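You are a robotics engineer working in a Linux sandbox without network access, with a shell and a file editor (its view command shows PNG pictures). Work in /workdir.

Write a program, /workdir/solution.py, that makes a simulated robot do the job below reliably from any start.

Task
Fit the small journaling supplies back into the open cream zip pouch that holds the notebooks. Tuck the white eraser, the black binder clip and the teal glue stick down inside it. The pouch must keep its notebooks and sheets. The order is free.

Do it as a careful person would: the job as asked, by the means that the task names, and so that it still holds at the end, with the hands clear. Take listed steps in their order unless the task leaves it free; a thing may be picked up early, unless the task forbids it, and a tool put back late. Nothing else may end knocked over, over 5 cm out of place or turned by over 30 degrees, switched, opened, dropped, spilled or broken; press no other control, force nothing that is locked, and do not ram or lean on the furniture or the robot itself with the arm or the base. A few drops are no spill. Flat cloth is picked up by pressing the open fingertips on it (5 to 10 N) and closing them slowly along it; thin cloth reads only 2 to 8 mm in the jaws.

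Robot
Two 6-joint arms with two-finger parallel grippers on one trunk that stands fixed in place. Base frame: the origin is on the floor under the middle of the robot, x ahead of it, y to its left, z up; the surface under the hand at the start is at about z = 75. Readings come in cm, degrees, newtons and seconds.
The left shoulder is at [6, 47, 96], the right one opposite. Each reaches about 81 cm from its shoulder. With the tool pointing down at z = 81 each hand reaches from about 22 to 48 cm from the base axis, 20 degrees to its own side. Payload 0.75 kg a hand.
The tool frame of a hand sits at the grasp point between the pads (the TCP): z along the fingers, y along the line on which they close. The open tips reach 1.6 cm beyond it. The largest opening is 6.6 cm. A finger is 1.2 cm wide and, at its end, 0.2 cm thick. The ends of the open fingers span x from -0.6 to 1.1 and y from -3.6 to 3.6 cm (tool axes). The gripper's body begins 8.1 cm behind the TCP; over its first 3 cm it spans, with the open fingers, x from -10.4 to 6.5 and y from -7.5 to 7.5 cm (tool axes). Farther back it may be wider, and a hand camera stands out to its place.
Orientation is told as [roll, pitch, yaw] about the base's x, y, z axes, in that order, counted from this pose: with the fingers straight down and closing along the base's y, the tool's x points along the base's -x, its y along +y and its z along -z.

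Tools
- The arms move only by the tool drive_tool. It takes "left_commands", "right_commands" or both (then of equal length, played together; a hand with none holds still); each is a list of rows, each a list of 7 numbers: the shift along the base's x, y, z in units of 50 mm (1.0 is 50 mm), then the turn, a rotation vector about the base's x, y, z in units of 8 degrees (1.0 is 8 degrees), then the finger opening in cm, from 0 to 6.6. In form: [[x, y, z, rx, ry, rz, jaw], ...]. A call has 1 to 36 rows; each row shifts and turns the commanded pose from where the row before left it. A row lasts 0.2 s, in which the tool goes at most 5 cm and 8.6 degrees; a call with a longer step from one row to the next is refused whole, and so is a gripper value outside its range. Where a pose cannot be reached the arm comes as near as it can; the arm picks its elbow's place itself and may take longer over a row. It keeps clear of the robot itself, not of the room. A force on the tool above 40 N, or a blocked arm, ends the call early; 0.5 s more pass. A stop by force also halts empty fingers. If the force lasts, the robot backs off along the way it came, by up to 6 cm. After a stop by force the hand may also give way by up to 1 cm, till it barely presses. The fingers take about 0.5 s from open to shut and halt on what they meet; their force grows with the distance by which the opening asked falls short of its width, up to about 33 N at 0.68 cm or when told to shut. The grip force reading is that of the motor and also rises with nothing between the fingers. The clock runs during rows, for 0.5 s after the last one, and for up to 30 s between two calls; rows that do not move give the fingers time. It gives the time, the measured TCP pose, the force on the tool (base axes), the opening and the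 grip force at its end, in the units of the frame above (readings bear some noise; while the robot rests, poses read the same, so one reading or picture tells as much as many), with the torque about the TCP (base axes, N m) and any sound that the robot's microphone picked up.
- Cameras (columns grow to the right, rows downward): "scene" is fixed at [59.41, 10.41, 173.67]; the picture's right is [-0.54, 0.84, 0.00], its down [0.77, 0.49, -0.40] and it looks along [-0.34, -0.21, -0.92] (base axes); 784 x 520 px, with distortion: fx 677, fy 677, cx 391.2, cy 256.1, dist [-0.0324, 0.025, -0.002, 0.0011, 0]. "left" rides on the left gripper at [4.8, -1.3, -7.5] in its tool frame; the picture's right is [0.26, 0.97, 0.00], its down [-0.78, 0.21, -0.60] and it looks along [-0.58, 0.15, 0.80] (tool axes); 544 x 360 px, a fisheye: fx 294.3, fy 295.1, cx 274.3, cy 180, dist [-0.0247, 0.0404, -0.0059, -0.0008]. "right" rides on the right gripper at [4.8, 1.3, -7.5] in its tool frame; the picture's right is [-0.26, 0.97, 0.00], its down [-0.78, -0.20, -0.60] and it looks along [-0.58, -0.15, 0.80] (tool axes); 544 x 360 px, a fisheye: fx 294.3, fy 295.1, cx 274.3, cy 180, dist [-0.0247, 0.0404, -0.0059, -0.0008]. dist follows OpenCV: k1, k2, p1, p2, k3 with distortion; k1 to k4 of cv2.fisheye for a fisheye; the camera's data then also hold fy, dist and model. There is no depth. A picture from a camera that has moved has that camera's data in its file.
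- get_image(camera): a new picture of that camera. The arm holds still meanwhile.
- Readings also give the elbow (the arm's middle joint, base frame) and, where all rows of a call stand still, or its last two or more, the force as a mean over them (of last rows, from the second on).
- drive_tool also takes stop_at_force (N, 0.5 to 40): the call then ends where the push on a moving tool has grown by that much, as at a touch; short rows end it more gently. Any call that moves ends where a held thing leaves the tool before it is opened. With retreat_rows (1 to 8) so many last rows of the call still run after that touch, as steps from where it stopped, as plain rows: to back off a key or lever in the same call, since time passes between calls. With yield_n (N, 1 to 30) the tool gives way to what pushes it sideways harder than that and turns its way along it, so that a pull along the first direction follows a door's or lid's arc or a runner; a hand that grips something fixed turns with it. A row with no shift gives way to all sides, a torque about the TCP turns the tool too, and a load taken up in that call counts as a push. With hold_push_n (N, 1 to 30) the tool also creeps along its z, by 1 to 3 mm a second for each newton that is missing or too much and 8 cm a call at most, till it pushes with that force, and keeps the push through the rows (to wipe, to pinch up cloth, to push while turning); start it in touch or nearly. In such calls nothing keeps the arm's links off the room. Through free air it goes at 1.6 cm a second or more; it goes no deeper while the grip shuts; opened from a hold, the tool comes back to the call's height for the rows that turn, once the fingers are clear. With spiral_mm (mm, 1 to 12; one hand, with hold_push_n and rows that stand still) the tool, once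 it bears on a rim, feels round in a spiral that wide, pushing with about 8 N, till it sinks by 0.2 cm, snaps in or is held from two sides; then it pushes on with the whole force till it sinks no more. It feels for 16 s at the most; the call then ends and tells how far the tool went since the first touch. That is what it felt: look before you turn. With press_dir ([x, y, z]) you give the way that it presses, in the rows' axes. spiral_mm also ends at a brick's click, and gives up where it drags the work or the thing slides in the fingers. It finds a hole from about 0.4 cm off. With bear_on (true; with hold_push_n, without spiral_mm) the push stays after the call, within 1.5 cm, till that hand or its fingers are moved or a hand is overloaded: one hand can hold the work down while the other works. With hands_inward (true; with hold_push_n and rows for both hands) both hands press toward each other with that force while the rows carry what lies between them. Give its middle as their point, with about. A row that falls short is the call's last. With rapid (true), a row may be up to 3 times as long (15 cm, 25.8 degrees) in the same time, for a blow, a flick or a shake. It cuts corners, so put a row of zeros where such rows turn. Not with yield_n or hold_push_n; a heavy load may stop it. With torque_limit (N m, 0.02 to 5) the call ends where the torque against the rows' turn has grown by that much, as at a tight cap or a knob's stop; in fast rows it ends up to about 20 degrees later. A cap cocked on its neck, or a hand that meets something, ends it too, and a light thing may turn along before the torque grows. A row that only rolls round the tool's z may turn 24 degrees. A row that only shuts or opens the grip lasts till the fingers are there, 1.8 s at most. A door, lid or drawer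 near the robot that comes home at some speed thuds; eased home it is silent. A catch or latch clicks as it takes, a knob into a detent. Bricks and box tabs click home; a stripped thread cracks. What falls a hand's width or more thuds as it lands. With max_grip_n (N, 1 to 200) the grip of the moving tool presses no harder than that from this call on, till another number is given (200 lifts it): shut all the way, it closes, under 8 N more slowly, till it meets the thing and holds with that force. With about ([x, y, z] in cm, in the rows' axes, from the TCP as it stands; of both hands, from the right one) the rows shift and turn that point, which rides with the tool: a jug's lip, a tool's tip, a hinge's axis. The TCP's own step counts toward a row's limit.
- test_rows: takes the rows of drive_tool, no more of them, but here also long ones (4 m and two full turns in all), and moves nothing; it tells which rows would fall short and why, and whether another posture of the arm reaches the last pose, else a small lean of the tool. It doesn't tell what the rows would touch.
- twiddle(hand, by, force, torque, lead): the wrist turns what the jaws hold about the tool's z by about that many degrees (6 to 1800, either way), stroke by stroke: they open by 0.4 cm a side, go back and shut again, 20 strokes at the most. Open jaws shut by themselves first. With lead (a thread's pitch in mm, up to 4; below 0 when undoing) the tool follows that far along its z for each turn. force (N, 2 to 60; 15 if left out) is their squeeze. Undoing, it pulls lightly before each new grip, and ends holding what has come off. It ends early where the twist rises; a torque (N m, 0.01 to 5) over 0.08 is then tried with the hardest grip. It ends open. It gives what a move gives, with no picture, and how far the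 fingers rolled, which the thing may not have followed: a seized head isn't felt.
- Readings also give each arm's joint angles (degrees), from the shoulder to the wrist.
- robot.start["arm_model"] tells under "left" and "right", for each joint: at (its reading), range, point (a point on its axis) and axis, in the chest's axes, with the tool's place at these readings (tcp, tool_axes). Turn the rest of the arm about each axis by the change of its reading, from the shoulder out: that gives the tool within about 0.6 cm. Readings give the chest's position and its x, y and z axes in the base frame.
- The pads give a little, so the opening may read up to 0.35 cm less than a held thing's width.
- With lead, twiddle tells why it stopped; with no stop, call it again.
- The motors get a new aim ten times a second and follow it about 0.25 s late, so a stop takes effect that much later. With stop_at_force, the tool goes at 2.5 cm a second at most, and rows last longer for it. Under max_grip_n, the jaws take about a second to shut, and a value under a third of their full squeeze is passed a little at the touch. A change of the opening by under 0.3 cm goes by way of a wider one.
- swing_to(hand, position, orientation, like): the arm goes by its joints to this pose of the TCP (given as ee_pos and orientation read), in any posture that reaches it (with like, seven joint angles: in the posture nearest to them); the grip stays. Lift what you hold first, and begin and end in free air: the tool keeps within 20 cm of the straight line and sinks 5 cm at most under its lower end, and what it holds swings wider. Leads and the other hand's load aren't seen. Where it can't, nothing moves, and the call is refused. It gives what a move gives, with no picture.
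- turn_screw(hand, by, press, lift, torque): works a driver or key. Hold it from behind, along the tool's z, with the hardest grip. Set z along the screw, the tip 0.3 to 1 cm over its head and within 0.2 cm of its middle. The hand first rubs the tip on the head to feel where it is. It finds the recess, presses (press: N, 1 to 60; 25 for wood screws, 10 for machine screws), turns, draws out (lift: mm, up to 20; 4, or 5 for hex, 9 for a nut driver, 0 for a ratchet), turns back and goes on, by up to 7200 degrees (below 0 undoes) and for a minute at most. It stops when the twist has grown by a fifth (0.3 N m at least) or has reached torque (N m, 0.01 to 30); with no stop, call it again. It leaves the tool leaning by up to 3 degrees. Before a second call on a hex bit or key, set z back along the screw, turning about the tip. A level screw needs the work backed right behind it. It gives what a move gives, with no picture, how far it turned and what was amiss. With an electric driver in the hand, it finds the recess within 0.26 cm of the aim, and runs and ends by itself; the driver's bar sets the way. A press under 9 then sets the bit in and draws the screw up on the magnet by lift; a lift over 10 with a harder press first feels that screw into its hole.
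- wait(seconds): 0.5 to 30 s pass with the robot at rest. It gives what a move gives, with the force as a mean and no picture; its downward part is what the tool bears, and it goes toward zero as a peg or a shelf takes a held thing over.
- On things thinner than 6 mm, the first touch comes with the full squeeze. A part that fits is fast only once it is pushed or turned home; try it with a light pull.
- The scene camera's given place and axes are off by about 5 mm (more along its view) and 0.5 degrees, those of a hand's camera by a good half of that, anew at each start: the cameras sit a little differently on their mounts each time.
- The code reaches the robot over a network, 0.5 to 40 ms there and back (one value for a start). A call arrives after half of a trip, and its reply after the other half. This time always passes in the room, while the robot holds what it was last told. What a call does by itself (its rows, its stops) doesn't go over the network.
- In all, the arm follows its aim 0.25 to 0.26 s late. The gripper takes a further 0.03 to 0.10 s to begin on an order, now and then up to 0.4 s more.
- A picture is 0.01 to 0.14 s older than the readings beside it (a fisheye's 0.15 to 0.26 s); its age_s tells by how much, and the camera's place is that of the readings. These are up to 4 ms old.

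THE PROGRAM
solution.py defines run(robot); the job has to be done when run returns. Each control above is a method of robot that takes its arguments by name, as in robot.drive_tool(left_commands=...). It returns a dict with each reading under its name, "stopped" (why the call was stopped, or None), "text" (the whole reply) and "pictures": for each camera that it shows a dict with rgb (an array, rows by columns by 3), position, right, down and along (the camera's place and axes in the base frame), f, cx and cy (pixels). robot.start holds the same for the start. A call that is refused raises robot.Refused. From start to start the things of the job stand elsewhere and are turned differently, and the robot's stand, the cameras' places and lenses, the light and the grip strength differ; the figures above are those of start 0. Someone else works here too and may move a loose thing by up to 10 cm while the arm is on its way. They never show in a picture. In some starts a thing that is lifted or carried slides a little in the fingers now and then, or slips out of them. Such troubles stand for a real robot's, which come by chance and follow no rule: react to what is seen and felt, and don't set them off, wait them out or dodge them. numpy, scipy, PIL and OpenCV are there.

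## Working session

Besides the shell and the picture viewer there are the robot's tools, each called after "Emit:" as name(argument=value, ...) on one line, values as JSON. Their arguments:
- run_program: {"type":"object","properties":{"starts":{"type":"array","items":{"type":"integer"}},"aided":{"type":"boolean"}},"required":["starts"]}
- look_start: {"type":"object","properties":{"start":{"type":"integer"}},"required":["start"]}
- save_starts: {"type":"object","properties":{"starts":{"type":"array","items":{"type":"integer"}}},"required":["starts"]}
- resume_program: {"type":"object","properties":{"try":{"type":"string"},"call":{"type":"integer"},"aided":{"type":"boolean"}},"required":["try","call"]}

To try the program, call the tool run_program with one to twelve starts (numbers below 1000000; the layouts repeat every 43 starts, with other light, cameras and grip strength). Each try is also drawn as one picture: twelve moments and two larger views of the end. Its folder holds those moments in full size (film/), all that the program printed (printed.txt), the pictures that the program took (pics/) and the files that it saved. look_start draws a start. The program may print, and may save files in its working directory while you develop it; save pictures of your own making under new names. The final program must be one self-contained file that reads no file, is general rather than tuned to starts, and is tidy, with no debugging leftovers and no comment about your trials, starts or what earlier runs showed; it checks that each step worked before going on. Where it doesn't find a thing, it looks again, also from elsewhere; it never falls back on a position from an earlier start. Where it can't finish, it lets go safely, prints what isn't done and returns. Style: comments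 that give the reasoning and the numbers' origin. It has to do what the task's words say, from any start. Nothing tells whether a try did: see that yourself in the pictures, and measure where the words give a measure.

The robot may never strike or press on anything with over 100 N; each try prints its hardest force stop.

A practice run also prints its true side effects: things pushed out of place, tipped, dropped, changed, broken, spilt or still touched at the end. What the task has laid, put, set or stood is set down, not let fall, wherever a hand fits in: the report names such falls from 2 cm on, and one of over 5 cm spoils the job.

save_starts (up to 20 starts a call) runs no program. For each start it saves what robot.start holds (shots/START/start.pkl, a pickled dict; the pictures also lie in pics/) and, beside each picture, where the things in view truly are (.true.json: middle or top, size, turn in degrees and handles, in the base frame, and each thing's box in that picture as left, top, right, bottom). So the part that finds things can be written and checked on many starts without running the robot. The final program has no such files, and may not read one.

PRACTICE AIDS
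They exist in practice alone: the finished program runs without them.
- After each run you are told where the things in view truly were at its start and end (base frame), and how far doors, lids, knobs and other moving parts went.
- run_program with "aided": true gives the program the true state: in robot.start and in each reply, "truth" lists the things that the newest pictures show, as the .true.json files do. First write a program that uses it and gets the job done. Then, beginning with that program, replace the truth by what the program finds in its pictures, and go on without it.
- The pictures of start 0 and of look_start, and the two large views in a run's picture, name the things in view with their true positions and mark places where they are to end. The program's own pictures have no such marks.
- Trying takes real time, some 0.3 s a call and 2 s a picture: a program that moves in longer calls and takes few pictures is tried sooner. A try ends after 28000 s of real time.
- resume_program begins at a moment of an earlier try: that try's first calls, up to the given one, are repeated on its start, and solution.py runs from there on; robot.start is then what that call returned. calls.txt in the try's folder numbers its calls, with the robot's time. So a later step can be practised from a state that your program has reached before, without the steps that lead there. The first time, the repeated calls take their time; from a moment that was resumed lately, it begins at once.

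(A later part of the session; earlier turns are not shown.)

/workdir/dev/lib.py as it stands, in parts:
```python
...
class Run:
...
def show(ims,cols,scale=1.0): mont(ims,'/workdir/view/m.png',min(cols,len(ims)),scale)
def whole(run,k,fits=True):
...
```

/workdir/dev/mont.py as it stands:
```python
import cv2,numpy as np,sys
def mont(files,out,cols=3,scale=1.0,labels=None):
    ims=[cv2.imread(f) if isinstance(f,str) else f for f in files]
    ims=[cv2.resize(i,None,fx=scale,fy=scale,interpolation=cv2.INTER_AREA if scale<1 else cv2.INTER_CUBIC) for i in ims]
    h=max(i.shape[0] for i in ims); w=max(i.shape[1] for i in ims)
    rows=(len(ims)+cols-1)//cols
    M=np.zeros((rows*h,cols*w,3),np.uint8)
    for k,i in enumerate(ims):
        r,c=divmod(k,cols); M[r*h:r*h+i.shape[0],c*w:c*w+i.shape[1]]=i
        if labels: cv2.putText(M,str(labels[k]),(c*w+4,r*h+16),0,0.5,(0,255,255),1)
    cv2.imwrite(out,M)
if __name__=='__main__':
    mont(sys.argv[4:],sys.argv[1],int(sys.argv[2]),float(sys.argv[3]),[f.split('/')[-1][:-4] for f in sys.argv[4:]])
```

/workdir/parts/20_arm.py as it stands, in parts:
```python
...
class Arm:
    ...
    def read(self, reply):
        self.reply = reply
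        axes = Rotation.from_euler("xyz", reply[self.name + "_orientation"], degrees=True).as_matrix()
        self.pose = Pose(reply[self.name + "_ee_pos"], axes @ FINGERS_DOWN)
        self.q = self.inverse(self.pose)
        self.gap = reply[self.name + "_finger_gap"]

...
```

```bash
cd /workdir && cat runs/020_start0/log.txt | cut -c1-200; echo; cat runs/020_start5/log.txt | cut -c1-200 | head -70
```

```text
== glue stick t=0
  003_scene cand gl 0.57/0.54@[34 12]* true [35.1, 12.5, 79.8] 152.0
  006_left cand gl 0.69/0.85@[35 13]* true [35.1, 12.5, 79.8] 152.0
  006_left cand er 0.70/0.84@[39 -4]* 
  006_left cand bi  
  located [35.  13.1 79.8] 0
take right hd40 tilt50 open6.6 cost0.0 comfort35 q[  71.   50.   69.  -57.   28. -105.]
  010_right take gl q0.72 r0.76 v1.00 d[-0.8 -0.1 -0.1] w[-2. -2. -0.]
  012_right take gl q0.75 r0.77 v1.00 d[-0.1  0.1 -0.2] w[-2.  0. -0.]
  014_right take gl q0.78 r0.72 v1.00 d[ 0.1  0.  -0.1] w[0. 1. 0.]
  taken gap 2.23 foot[-6.6 -0.   5.5] tilt50
  021_right check_load gl q0.60 r0.06 v1.00 d[-0.  -0.2 -0. ] w[ 0. -1. -1.]
  021_right sight_pouch ca q0.59 r0.00 v0.82 d[ 0.1  0.2 -1.3] w[ 2. -0.  0.]
tuck right q[ 12.  13. 100.  56.  49.  92.] tilt50 foot[-6.7  0.3  5.4]
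   believed centre[ -4.  -10.   96.7] foot[ -3.9 -10.1  91.8] | gl[ -4.  -10.2  95. ] t3 [90.1, 100.0] kr-2.7 gr-1.5 ye-0.0
  023_right check_load gl q0.60 r0.07 v1.00 d[-0.  0. -0.] w[-0. -0.  0.]
   sink False
   believed centre[-4.9  0.3 93.1] foot[-4.8  0.3 88.2] | gl[-4.9  0.  91.3] t3 [86.4, 96.2] kr-2.6 gr-1.5 ye0.1
   believed centre[-4.7  0.5 94.1] foot[-4.6  0.5 89.2] | gl[-4.8  0.3 92.3] t3 [87.4, 97.2] kr-2.8 gr-1.5 ye-0.0
   believed centre[-9.   0.1 93.8] foot[-8.8  0.1 88.9] | gl[-9.  -0.1 92. ] t2 [87.1, 96.9] kr-2.6 gr-1.5 ye-0.0
   sink True
   believed centre[-8.9  0.1 90.9] foot[-8.8  0.  86.1] | gl[-8.8 -0.2 89.1] t2 [84.2, 94.0] kr-2.6 gr-1.5 ye0.0
   sink True
   believed centre[-9.1  0.2 86.8] foot[-9.   0.2 82. ] | gl[-8.8 -0.1 85. ] t3 [80.1, 89.9] kr-2.6 gr-1.5 ye0.0
  END gl[-8.2  0.8 81. ] t0 [76.1, 85.8] | er[-18.5   9.2  75.6] t0 [75.0, 76.2] | bi[-20.4   2.6  75.8] t0 [75.0, 76.7] [56.9, -15.5, 80.7]
== eraser t=73.0
  059_scene cand er  true [39.0, -5.3, 75.6] 21.0
  068_right cand er 0.62/0.81@[38 -6]* 0.51/0.63@[38 -6]* true [39.0, -5.3, 75.6] 21.0
  068_right cand bi 0.40/0.68@[ 36 -12]* 0.32/0.13@[39 -4] 
  located [38.3 -6.  75.6] 22
  plan_move True 3.6 s
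take left hd-16 tilt19 open6.0 cost13.8 comfort13 q[ 61.  60.  49. -16.  59.  92.]
  072_left take er q0.64 r0.51 v1.00 d[1.5 1.3 0.4] w[1. 2. 1.]
  074_left take er q0.70 r0.35 v0.86 d[ 0.3 -0.1 -0. ] w[-1.  1.  1.]
  076_left take er q0.72 r0.46 v0.81 d[ 0.1 -0.1 -0. ] w[ 0.  1. -0.]
  taken gap 2.13 foot[5.2 0.  0.2] tilt-105
set_down [28. 10. 77.]
STOP 80 stopped in row 8 (left hand): the held thing left the tool; the commanded pose is now the measured one
!! eraser: it slipped out of the fingers
== eraser t=133.1
  086_scene cand er 0.58/0.24@[42  4]* true [43.1, 4.7, 75.6] 12.0
  092_left cand er 0.77/0.86@[42  7]* true [43.1, 4.7, 75.6] 12.0
  095_left cand er 0.71/0.86@[43  7]* true [43.1, 4.7, 75.6] 12.0
  095_left cand bi 0.38/0.35@[42  5] 0.39/0.20@[44  6] 
  located [42.8  7.2 75.6] -165
  plan_move True 3.5 s
take left hd0 tilt0 open6.0 cost9.8 comfort14 q[45. 54. 60. -0. 66. 74.]
  098_left take er q0.82 r0.71 v0.66 d[-0.1  1.9  0.6] w[-0. -2. -2.]
  100_left take er q0.73 r0.66 v0.97 d[-0.3  0.1 -0.3] w[-2. -1. -0.]
  102_left take er q0.69 r0.54 v0.86 d[-0.   0.1  0.3] w[ 1. -2.  1.]
  taken gap 2.09 foot[5.2 0.  1.1] tilt-90
set_down [28. 10. 77.]
   sink False
== eraser t=187.0
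  120_scene cand er 0.62/0.71@[25 11]* true [26.3, 10.9, 75.6] -63.0
  142_right cand er 0.56/0.52@[27 11]* true [26.3, 10.9, 75.6] -63.0
  142_right cand bi  
  located [27.2 10.5 75.6] 117
take right hd117 tilt38 open6.0 cost0.0 comfort35 q[ 57.  52.  72.  48.  46. -91.]
  145_right take er q0.66 r0.68 v1.00 d[-0.1  1.2 -0.7] w[-1.  3.  0.]
  147_right take er q0.62 r0.43 v1.00 d[ 0.3 -0.   0.1] w[-0. -1.  0.]
  149_right take er q0.53 r0.16 v1.00 d[0.2 0.  0. ] w[-0. -0. -0.]
  taken gap 2.08 foot[-3.9 -0.   4.7] tilt52
  155_right check_load er q0.40 r-0.29 v1.00 d[ 0.4  0.1 -0. ] w[ 0. -1.  1.]
  155_right sight_pouch ca q0.38 r0.00 v0.66 d[-0.8 -1.1 -2.1] w[-0.  2. -4.]
tuck right q[ 8. 36. 70. 54. 75. 82.] tilt53 foot[-4.2  0.2  4.9]
   believed centre[-0.3 -6.9 95.3] foot[-0.2 -6.9 92.2] | er[ 0.5 -7.1 93.9] t93 [90.8, 97.1] kr-2.7 gr-1.5 ye-0.0
  157_right check_load er q0.51 r-0.17 v1.00 d[ 0.   0.  -0.1] w[-0.  2. -0.]
   sink False
   believed centre[ 0.7 -0.2 90.3] foot[ 0.7 -0.1 87.2] | er[ 1.2 -0.5 89. ] t94 [85.8, 92.1] kr-2.7 gr-1.6 ye-0.0
   believed centre[ 0.9 -0.2 91.5] foot[ 1.  -0.1 88.4] | er[ 1.5 -0.4 90.2] t93 [87.0, 93.3] kr-2.7 gr-1.5 ye-0.0
   believed centre[ 0.7 -3.5 91. ] foot[ 0.8 -3.5 87.9] | er[ 1.7 -3.5 89.4] t91 [86.2, 92.5] kr-2.8 gr-1.4 ye0.1
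   sink True
   believed centre[ 0.7 -3.7 88.4] foot[ 0.8 -3.6 85.3] | er[ 1.8 -3.6 86.7] t91 [83.6, 89.8] kr-3.5 gr-1.3 ye0.2
   sink True
   believed centre[ 1.2 -3.  86.8] foot[ 1.3 -3.  83.7] | er[ 2.2 -3.  85.1] t91 [82.0, 88.3] kr-3.3 gr-1.4 ye0.2
  END gl[-8.2  0.3 81. ] t0 [76.2, 85.9] | er[ 2.6 -2.8 78.8] t90 [75.5, 82.1] | bi[-20.5   1.2  75.8] t0 [75.0, 76.7] [56.9, -15.6, 80.7]
== binder clip t=296.0
  192_scene cand bi  true [36.7, -11.7, 75.8] -101.0
  195_right cand bi 0.31/0.53@[ 38 -12]* true [36.7, -11.7, 75.8] -101.0
  located [ 37.7 -12.4  75.8] -11
take right hd-11 tilt38 open6.6 cost0.0 comfort35 q[ 65.  37. 105. -59.  44. 122.]
  198_right take bi q0.53 r0.26 v1.00 d[-1.3  1.4  0.3] w[ 0. -2.  0.]
  200_right take bi q0.55 r0.18 v1.00 d[0.1 0.  0. ] w[-0. -2.  1.]
  202_right take bi q0.52 r-0.03 v1.00 d[ 0.2  0.  -0.1] w[ 0. -0. -0.]
  taken gap 3.08 foot[-2.9  0.   4. ] tilt51
  209_right check_load bi q0.40 r-0.59 v1.00 d[-0.1  0.1 -0.2] w[0. 2. 0.]
  209_right sight_pouch ca q0.35 r0.00 v0.84 d[ 0.  -1.1 -0.5] w[ 0. -1. -1.]
tuck right q[ 9. 25. 91. 59. 61. 79.] tilt49 foot[-2.7  0.1  4.2]
   believed centre[-1.7 -6.7 93.5] foot[-1.7 -6.6 90.8] | bi[-2.  -8.4 93.9] t95 [91.2, 96.6] kr-3.3 gr-1.4 ye0.1
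  211_right check_load bi q0.53 r0.05 v1.00 d[-0.1 -0.1  0. ] w[-0.  1. -0.]
   sink False
   believed centre[-3.2 -0.1 87.6] foot[-3.2  0.  85. ] | bi[-3.4 -1.7 88. ] t95 [85.2, 90.7] kr-3.3 gr-1.4 ye0.1
   believed centre[-3.1 -0.2 88.7] foot[-3.1 -0.  86. ] | bi[-3.3 -1.7 89. ] t95 [86.3, 91.7] kr-3.3 gr-1.4 ye-0.0
   believed centre[-3.3 -3.6 88.3] foot[-3.3 -3.5 85.7] | bi[-3.5 -5.1 88.6] t95 [85.9, 91.3] kr-3.3 gr-1.2 ye0.3
   sink True
   believed centre[-3.4 -3.6 85.6] foot[-3.4 -3.5 82.9] | bi[-3.5 -5.1 85.8] t95 [83.1, 88.6] kr-3.2 gr-1.2 ye0.3
   sink True
   believed centre[-3.  -3.  85.4] foot[-2.9 -2.9 82.8] | bi[-3.  -4.6 85.7] t95 [82.9, 88.4] kr-3.0 gr-1.3 ye0.2
  END gl[-8.2 -0.1 81. ] t3 [76.0, 85.9] | bi[-2.  -3.5 77.8] t90 [74.7, 80.8] [56.9, -15.7, 80.6]
!! All three are in the pouch.
cpu 42

== glue stick t=0
  003_scene cand gl 0.67/0.72@[45  6]* true [44.6, 7.0, 79.8] -7.0
  006_left cand gl 0.69/0.73@[45  7]* true [44.6, 7.0, 79.8] -7.0
  006_left cand er 0.64/0.79@[40 -5]* 
  006_left cand bi 0.38/0.12@[39 -3] 
  located [44.6  7.4 79.8] 0
take right hd30 tilt50 open6.6 cost0.0 comfort35 q[  61.   50.   68.  -57.   28. -105.]
  010_right take gl q0.75 r0.81 v0.86 d[-0.5 -2.7  1.4] w[ 1.  3. -2.]
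  012_right take gl q0.79 r0.75 v1.00 d[-0.2  0.1  0.1] w[-0. -0. -0.]
  014_right take gl q0.78 r0.72 v1.00 d[-0.   0.1  0.1] w[ 0. -0. -0.]
  taken gap 2.18 foot[-6.6 -0.   5.5] tilt50
STOP 18 stopped in row 8 (right hand): the held thing left the tool; the commanded pose is now the measured one
!! glue stick: it slipped out of the fingers
== glue stick t=47.2
  024_scene cand gl 0.70/0.72@[41  7]* true [40.6, 7.9, 76.3] -93.0
  027_left cand gl 0.64/0.80@[41  8]* true [40.6, 7.9, 76.3] -93.0
  027_left cand er  
  027_left cand bi  
  located [40.9  8.2 76.2] -5
take right hd9 tilt38 open6.3 cost7.0 comfort18 q[ 71.  62.  52. -42.  55.  84.]
  031_right take gl q0.71 r0.73 v1.00 d[-0.2 -2.8 -0.6] w[0. 4. 1.]
  033_right take gl q0.70 r0.67 v1.00 d[0.3 0.2 0.2] w[ 0. -0. -0.]
  035_right take gl q0.69 r0.52 v1.00 d[0.2 0.2 0.1] w[-0. -0.  0.]
  taken gap 2.41 foot[-6.7 -0.   6.6] tilt52
STOP 38 stopped in row 8 (right hand): the held thing left the tool; the commanded pose is now the measured one
!! glue stick: it slipped out of the fingers
== glue stick t=86.9
  043_scene cand gl 0.68/0.72@[41  7]* 0.35/0.18@[36  6] true [40.5, 8.3, 76.3] 98.0
  046_left cand gl 0.63/0.79@[41  9]* true [40.5, 8.3, 76.3] 98.0
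  046_left cand er  
  046_left cand bi  
  located [40.8  8.8 76.2] 5
take right hd5 tilt38 open6.2 cost0.0 comfort24 q[ 72.  63.  50. -42.  58.  86.]
  050_right take gl q0.69 r0.75 v1.00 d[-0.8 -2.7 -0.6] w[-0.  5.  2.]
  052_right take gl q0.69 r0.65 v1.00 d[0.3 0.1 0.1] w[-0. -0. -0.]
  054_right take gl q0.67 r0.31 v1.00 d[0.2 0.1 0.1] w[-1. -0.  0.]
  taken gap 2.31 foot[-6.9  0.   6.3] tilt52
  061_right check_load gl q0.29 r0.00 v1.00 d[-0.1 -0.  -0.7] w[-1. -2.  2.]
  061_right sight_pouch ca q0.49 r0.00 v0.91 d[0.5 1.1 2.2] w[-0. -1.  3.]
tuck right q[ 11.  22.  86.  54.  44. 103.] tilt52 foot[-6.9  0.   6.3]
   believed centre[ -6.7 -10.   93.1] foot[ -6.7 -10.   88.3] | gl[-6.3 -8.6 93.6] t7 [88.6, 98.6] kr-2.7 gr-1.5 ye-0.0
  063_right check_load gl q0.57 r0.18 v1.00 d[-0.1 -0.1 -1.5] w[-0.  9.  0.]
   sink False
   believed centre[-4.8  0.1 90.8] foot[-4.5  0.8 86. ] | gl[-5.3  0.5 91.4] t8 [86.4, 96.5] kr-2.7 gr-1.5 ye-0.0
   believed centre[-5.1 -0.4 91.8] foot[-4.8  0.3 87. ] | gl[-5.6 -0.2 92.3] t8 [87.3, 97.4] kr-2.7 gr-1.5 ye-0.0
   believed centre[-9.2 -0.4 91.8] foot[-8.8  0.3 87. ] | gl[-9.8 -0.2 92.4] t8 [87.3, 97.4] kr-2.5 gr-1.4 ye0.1
   sink True
   believed centre[-9.4 -0.4 88.8] foot[-9.1  0.3 84. ] | gl[-10.   -0.3  89.3] t7 [84.3, 94.3] kr-2.6 gr-1.5 ye-0.0
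   sink True
   believed centre[-9.3 -0.6 83.8] foot[-8.9  0.1 79.1] | gl[-10.2  -0.8  84.2] t7 [79.2, 89.3] kr-2.9 gr-1.6 ye-0.1
  END gl[-10.1   0.9  79.9] t4 [75.0, 84.9] | er[-27.8   5.8  75.6] t0 [75.0, 76.2] | bi[-40.2 -15.8  75.8] t0 [75.0, 76.7] [67.2, -15.5, 80.8]
== eraser t=159.3
  106_scene cand er 0.69/0.82@[40 -7]* true [40.4, -6.0, 75.6] 68.0
  109_right cand er 0.63/0.77@[39 -7]* true [40.4, -6.0, 75.6] 68.0
  109_right cand bi 0.27/0.13@[37 -5] 
  located [38.6 -6.5 75.6] -110
  plan_move False 15.9 s
!! eraser: no hand can get at it
== eraser t=171.8
  111_scene cand er 0.69/0.81@[40 -7]* true [40.4, -6.0, 75.6] 68.0
  114_right cand er 0.71/0.85@[39 -6]* true [40.4, -6.0, 75.6] 68.0
  114_right cand bi 0.39/0.23@[ 24 -28]* 0.35/0.20@[41 -6] 
  located [38.7 -6.4 75.6] -109
  plan_move False 15.8 s
!! eraser: no hand can get at it
== eraser t=199.2
  116_scene cand er 0.69/0.81@[40 -7]* true [40.4, -6.0, 75.6] 68.0
  119_right cand er 0.68/0.86@[ 42 -10]* true [40.4, -6.0, 75.6] 68.0
  119_right cand bi 0.24/0.16@[ 27 -14] 
  located [42.3 -9.5 75.6] -114
```

View /workdir/start0/pics/000_scene.png

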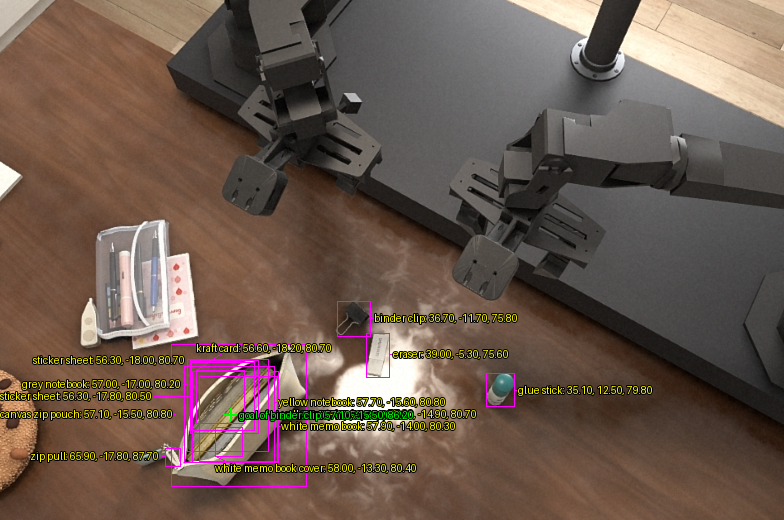

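```bash
cd /workdir && for d in runs/019* runs/020*; do echo $d $(ls $d/pics/*.png | wc -l) $(wc -l < $d/calls.txt) $(stat -c '%y' $d/log.txt $d/calls.txt | cut -c12-19) $(ls -t --time-style=full-iso -l $d/pics | tail -1 | awk '{print $7}' | cut -c1-8); done; stat -c '%y %n' solution.py parts/*; sed -n 70,140p runs/020_start5/log.txt | cut -c1-180; ls runs/020_start0
```

```text
runs/019_start0 215 743 21:57:50 00:00:00 00:00:00
runs/019_start3 168 586 21:48:15 00:00:00 00:00:00
runs/020_start0 62 249 22:39:42 00:00:00 00:00:00
runs/020_start26 80 308 22:43:16 00:00:00 00:00:00
runs/020_start5 55 176 22:39:55 00:00:00 00:00:00
runs/020_start9 68 256 22:40:46 00:00:00 00:00:00
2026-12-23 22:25:03.021917041 +0000 solution.py
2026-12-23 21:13:17.137886583 +0000 parts/10_geometry.py
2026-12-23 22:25:03.008949502 +0000 parts/15_vision.py
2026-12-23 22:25:03.009592621 +0000 parts/17_things.py
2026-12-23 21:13:17.115483582 +0000 parts/20_arm.py
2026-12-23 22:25:03.009996791 +0000 parts/50_job.py
  located [42.3 -9.5 75.6] -114
  plan_move False 12.5 s
!! eraser: no hand can get at it
== eraser t=227.3
  121_scene cand er 0.69/0.81@[40 -7]* true [40.4, -6.0, 75.6] 68.0
  124_right cand er 0.55/0.76@[39 -7]* true [40.4, -6.0, 75.6] 68.0
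  124_right cand bi 0.34/0.22@[36 -7] 
  located [38.6 -6.7 75.6] -109
  plan_move False 16.3 s
!! eraser: no hand can get at it
== eraser t=251.2
  126_scene cand er 0.69/0.80@[40 -7]* true [40.4, -6.0, 75.6] 68.0
  129_right cand er 0.65/0.78@[39 -6]* true [40.4, -6.0, 75.6] 68.0
  129_right cand bi 0.30/0.15@[41 -6] 
  located [38.6 -6.5 75.6] 71
  plan_move False 16.1 s
!! eraser: no hand can get at it
== eraser t=278.1
  131_scene cand er 0.69/0.81@[40 -7]* true [40.4, -6.0, 75.6] 68.0
  134_right cand er 0.55/0.76@[39 -7]* true [40.4, -6.0, 75.6] 68.0
  134_right cand bi 0.33/0.22@[36 -7] 0.26/0.13@[37 -5] 
  located [38.6 -6.6 75.6] 70
  plan_move False 14.7 s
!! eraser: no hand can get at it
== eraser t=304.9
  136_scene cand er 0.69/0.80@[40 -7]* true [40.4, -6.0, 75.6] 68.0
  139_right cand er 0.66/0.87@[42 -9]* true [40.4, -6.0, 75.6] 68.0
  139_right cand bi  
  located [42.3 -9.5 75.6] 66
  plan_move False 12.4 s
!! eraser: no hand can get at it
== binder clip t=330.9
  141_scene cand bi  true [25.3, -25.8, 75.8] 146.0
  144_right cand bi 0.46/0.76@[ 23 -27]* 0.30/0.23@[ 38 -10] 0.32/0.14@[38 -8] true [25.3, -25.8, 75.8] 146.0
  144_right cand er 0.60/0.78@[36 -8] 
  located [ 23.  -27.1  75.8] -125
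  plan_move False 4.4 s
!! binder clip: no hand can get at it
== binder clip t=353.3
  146_scene cand bi  true [25.3, -25.8, 75.8] 146.0
  149_right cand bi 0.46/0.65@[ 23 -27]* true [25.3, -25.8, 75.8] 146.0
  149_right cand er  
  located [ 23.3 -26.8  75.8] -125
  plan_move False 6.5 s
!! binder clip: no hand can get at it
== binder clip t=365.6
  151_scene cand bi 0.28/0.12@[39 -5] true [25.3, -25.8, 75.8] 146.0
  154_right cand bi 0.44/0.73@[ 23 -27]* 0.31/0.28@[38 -9] true [25.3, -25.8, 75.8] 146.0
  154_right cand er 0.62/0.79@[36 -8] 
  located [ 23.1 -26.9  75.8] -124
  plan_move False 4.4 s
!! binder clip: no hand can get at it
== binder clip t=379.9
  156_scene cand bi 0.28/0.12@[39 -5] true [25.3, -25.8, 75.8] 146.0
  159_right cand bi 0.45/0.61@[ 23 -27]* true [25.3, -25.8, 75.8] 146.0
  159_right cand er  
  located [ 23.4 -26.9  75.8] -126
  plan_move False 6.8 s
!! binder clip: no hand can get at it
== binder clip t=392.3
  161_scene cand bi  true [25.3, -25.8, 75.8] 146.0
  164_right cand bi 0.46/0.74@[ 23 -27]* 0.30/0.23@[ 38 -10] 0.31/0.14@[38 -8] true [25.3, -25.8, 75.8] 146.0
  164_right cand er 0.61/0.79@[36 -8] 
  located [ 23.1 -27.   75.8] -125
  plan_move False 4.3 s
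!! binder clip: no hand can get at it
== binder clip t=407.2
  166_scene cand bi  true [25.3, -25.8, 75.8] 146.0
  169_right cand bi 0.46/0.75@[ 23 -27]* 0.30/0.20@[ 38 -10] true [25.3, -25.8, 75.8] 146.0
  169_right cand er 0.58/0.79@[36 -8] 
  located [ 23.  -27.   75.8] -125
calls.txt
film
film.png
log.txt
pics
printed.txt
rec.pkl
solution.py
```

```bash
cd /workdir && OMP_NUM_THREADS=1 python -c "
exec(open('/workdir/dev/lib.py').read())
ims=[]
for n in ('020_start0','020_start9','020_start26'):
    run=Run(n)
    for r in run.fits:
        if r['who']=='sight_pouch': ims.append(whole(run,r['pic']))
show(ims[:9],3,0.9)
"
```

```text
(no output)
```

View /workdir/view/m.png

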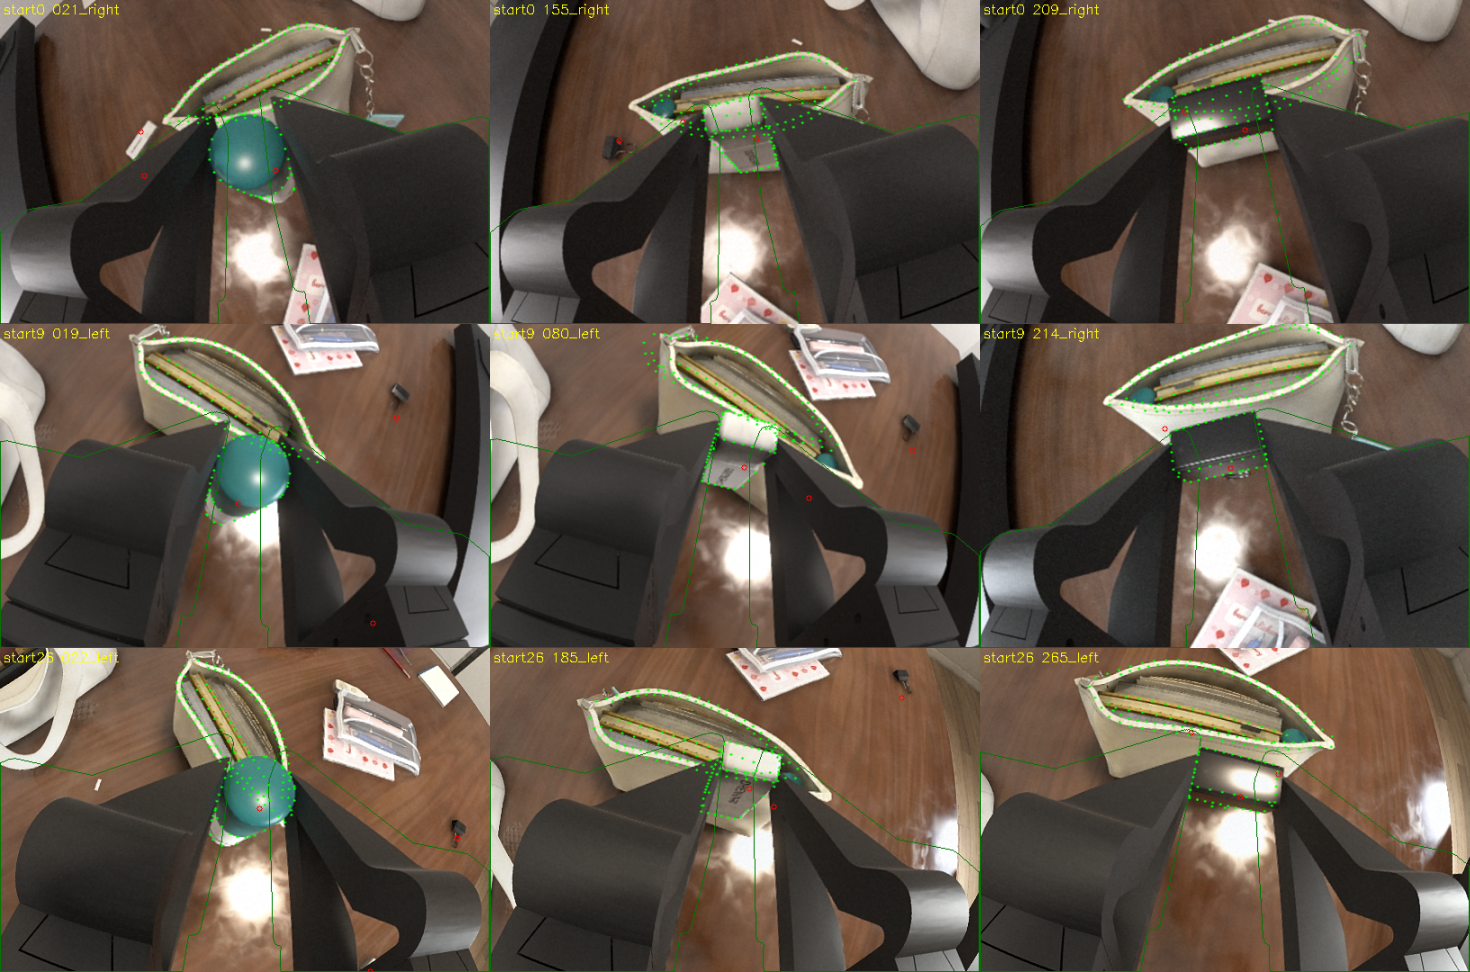

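```bash
cd /workdir && OMP_NUM_THREADS=1 python -c "
exec(open('/workdir/dev/lib.py').read())
ims=[]
for n in ('020_start0','020_start9','020_start26'):
    run=Run(n); ks=list(run.pics)
    for r in run.fits:
        if r['who']=='sight_pouch': ims.append(whole(run,ks[ks.index(r['pic'])+2]))
show(ims[:9],3,0.9)
"
```

```text
(no output)
```

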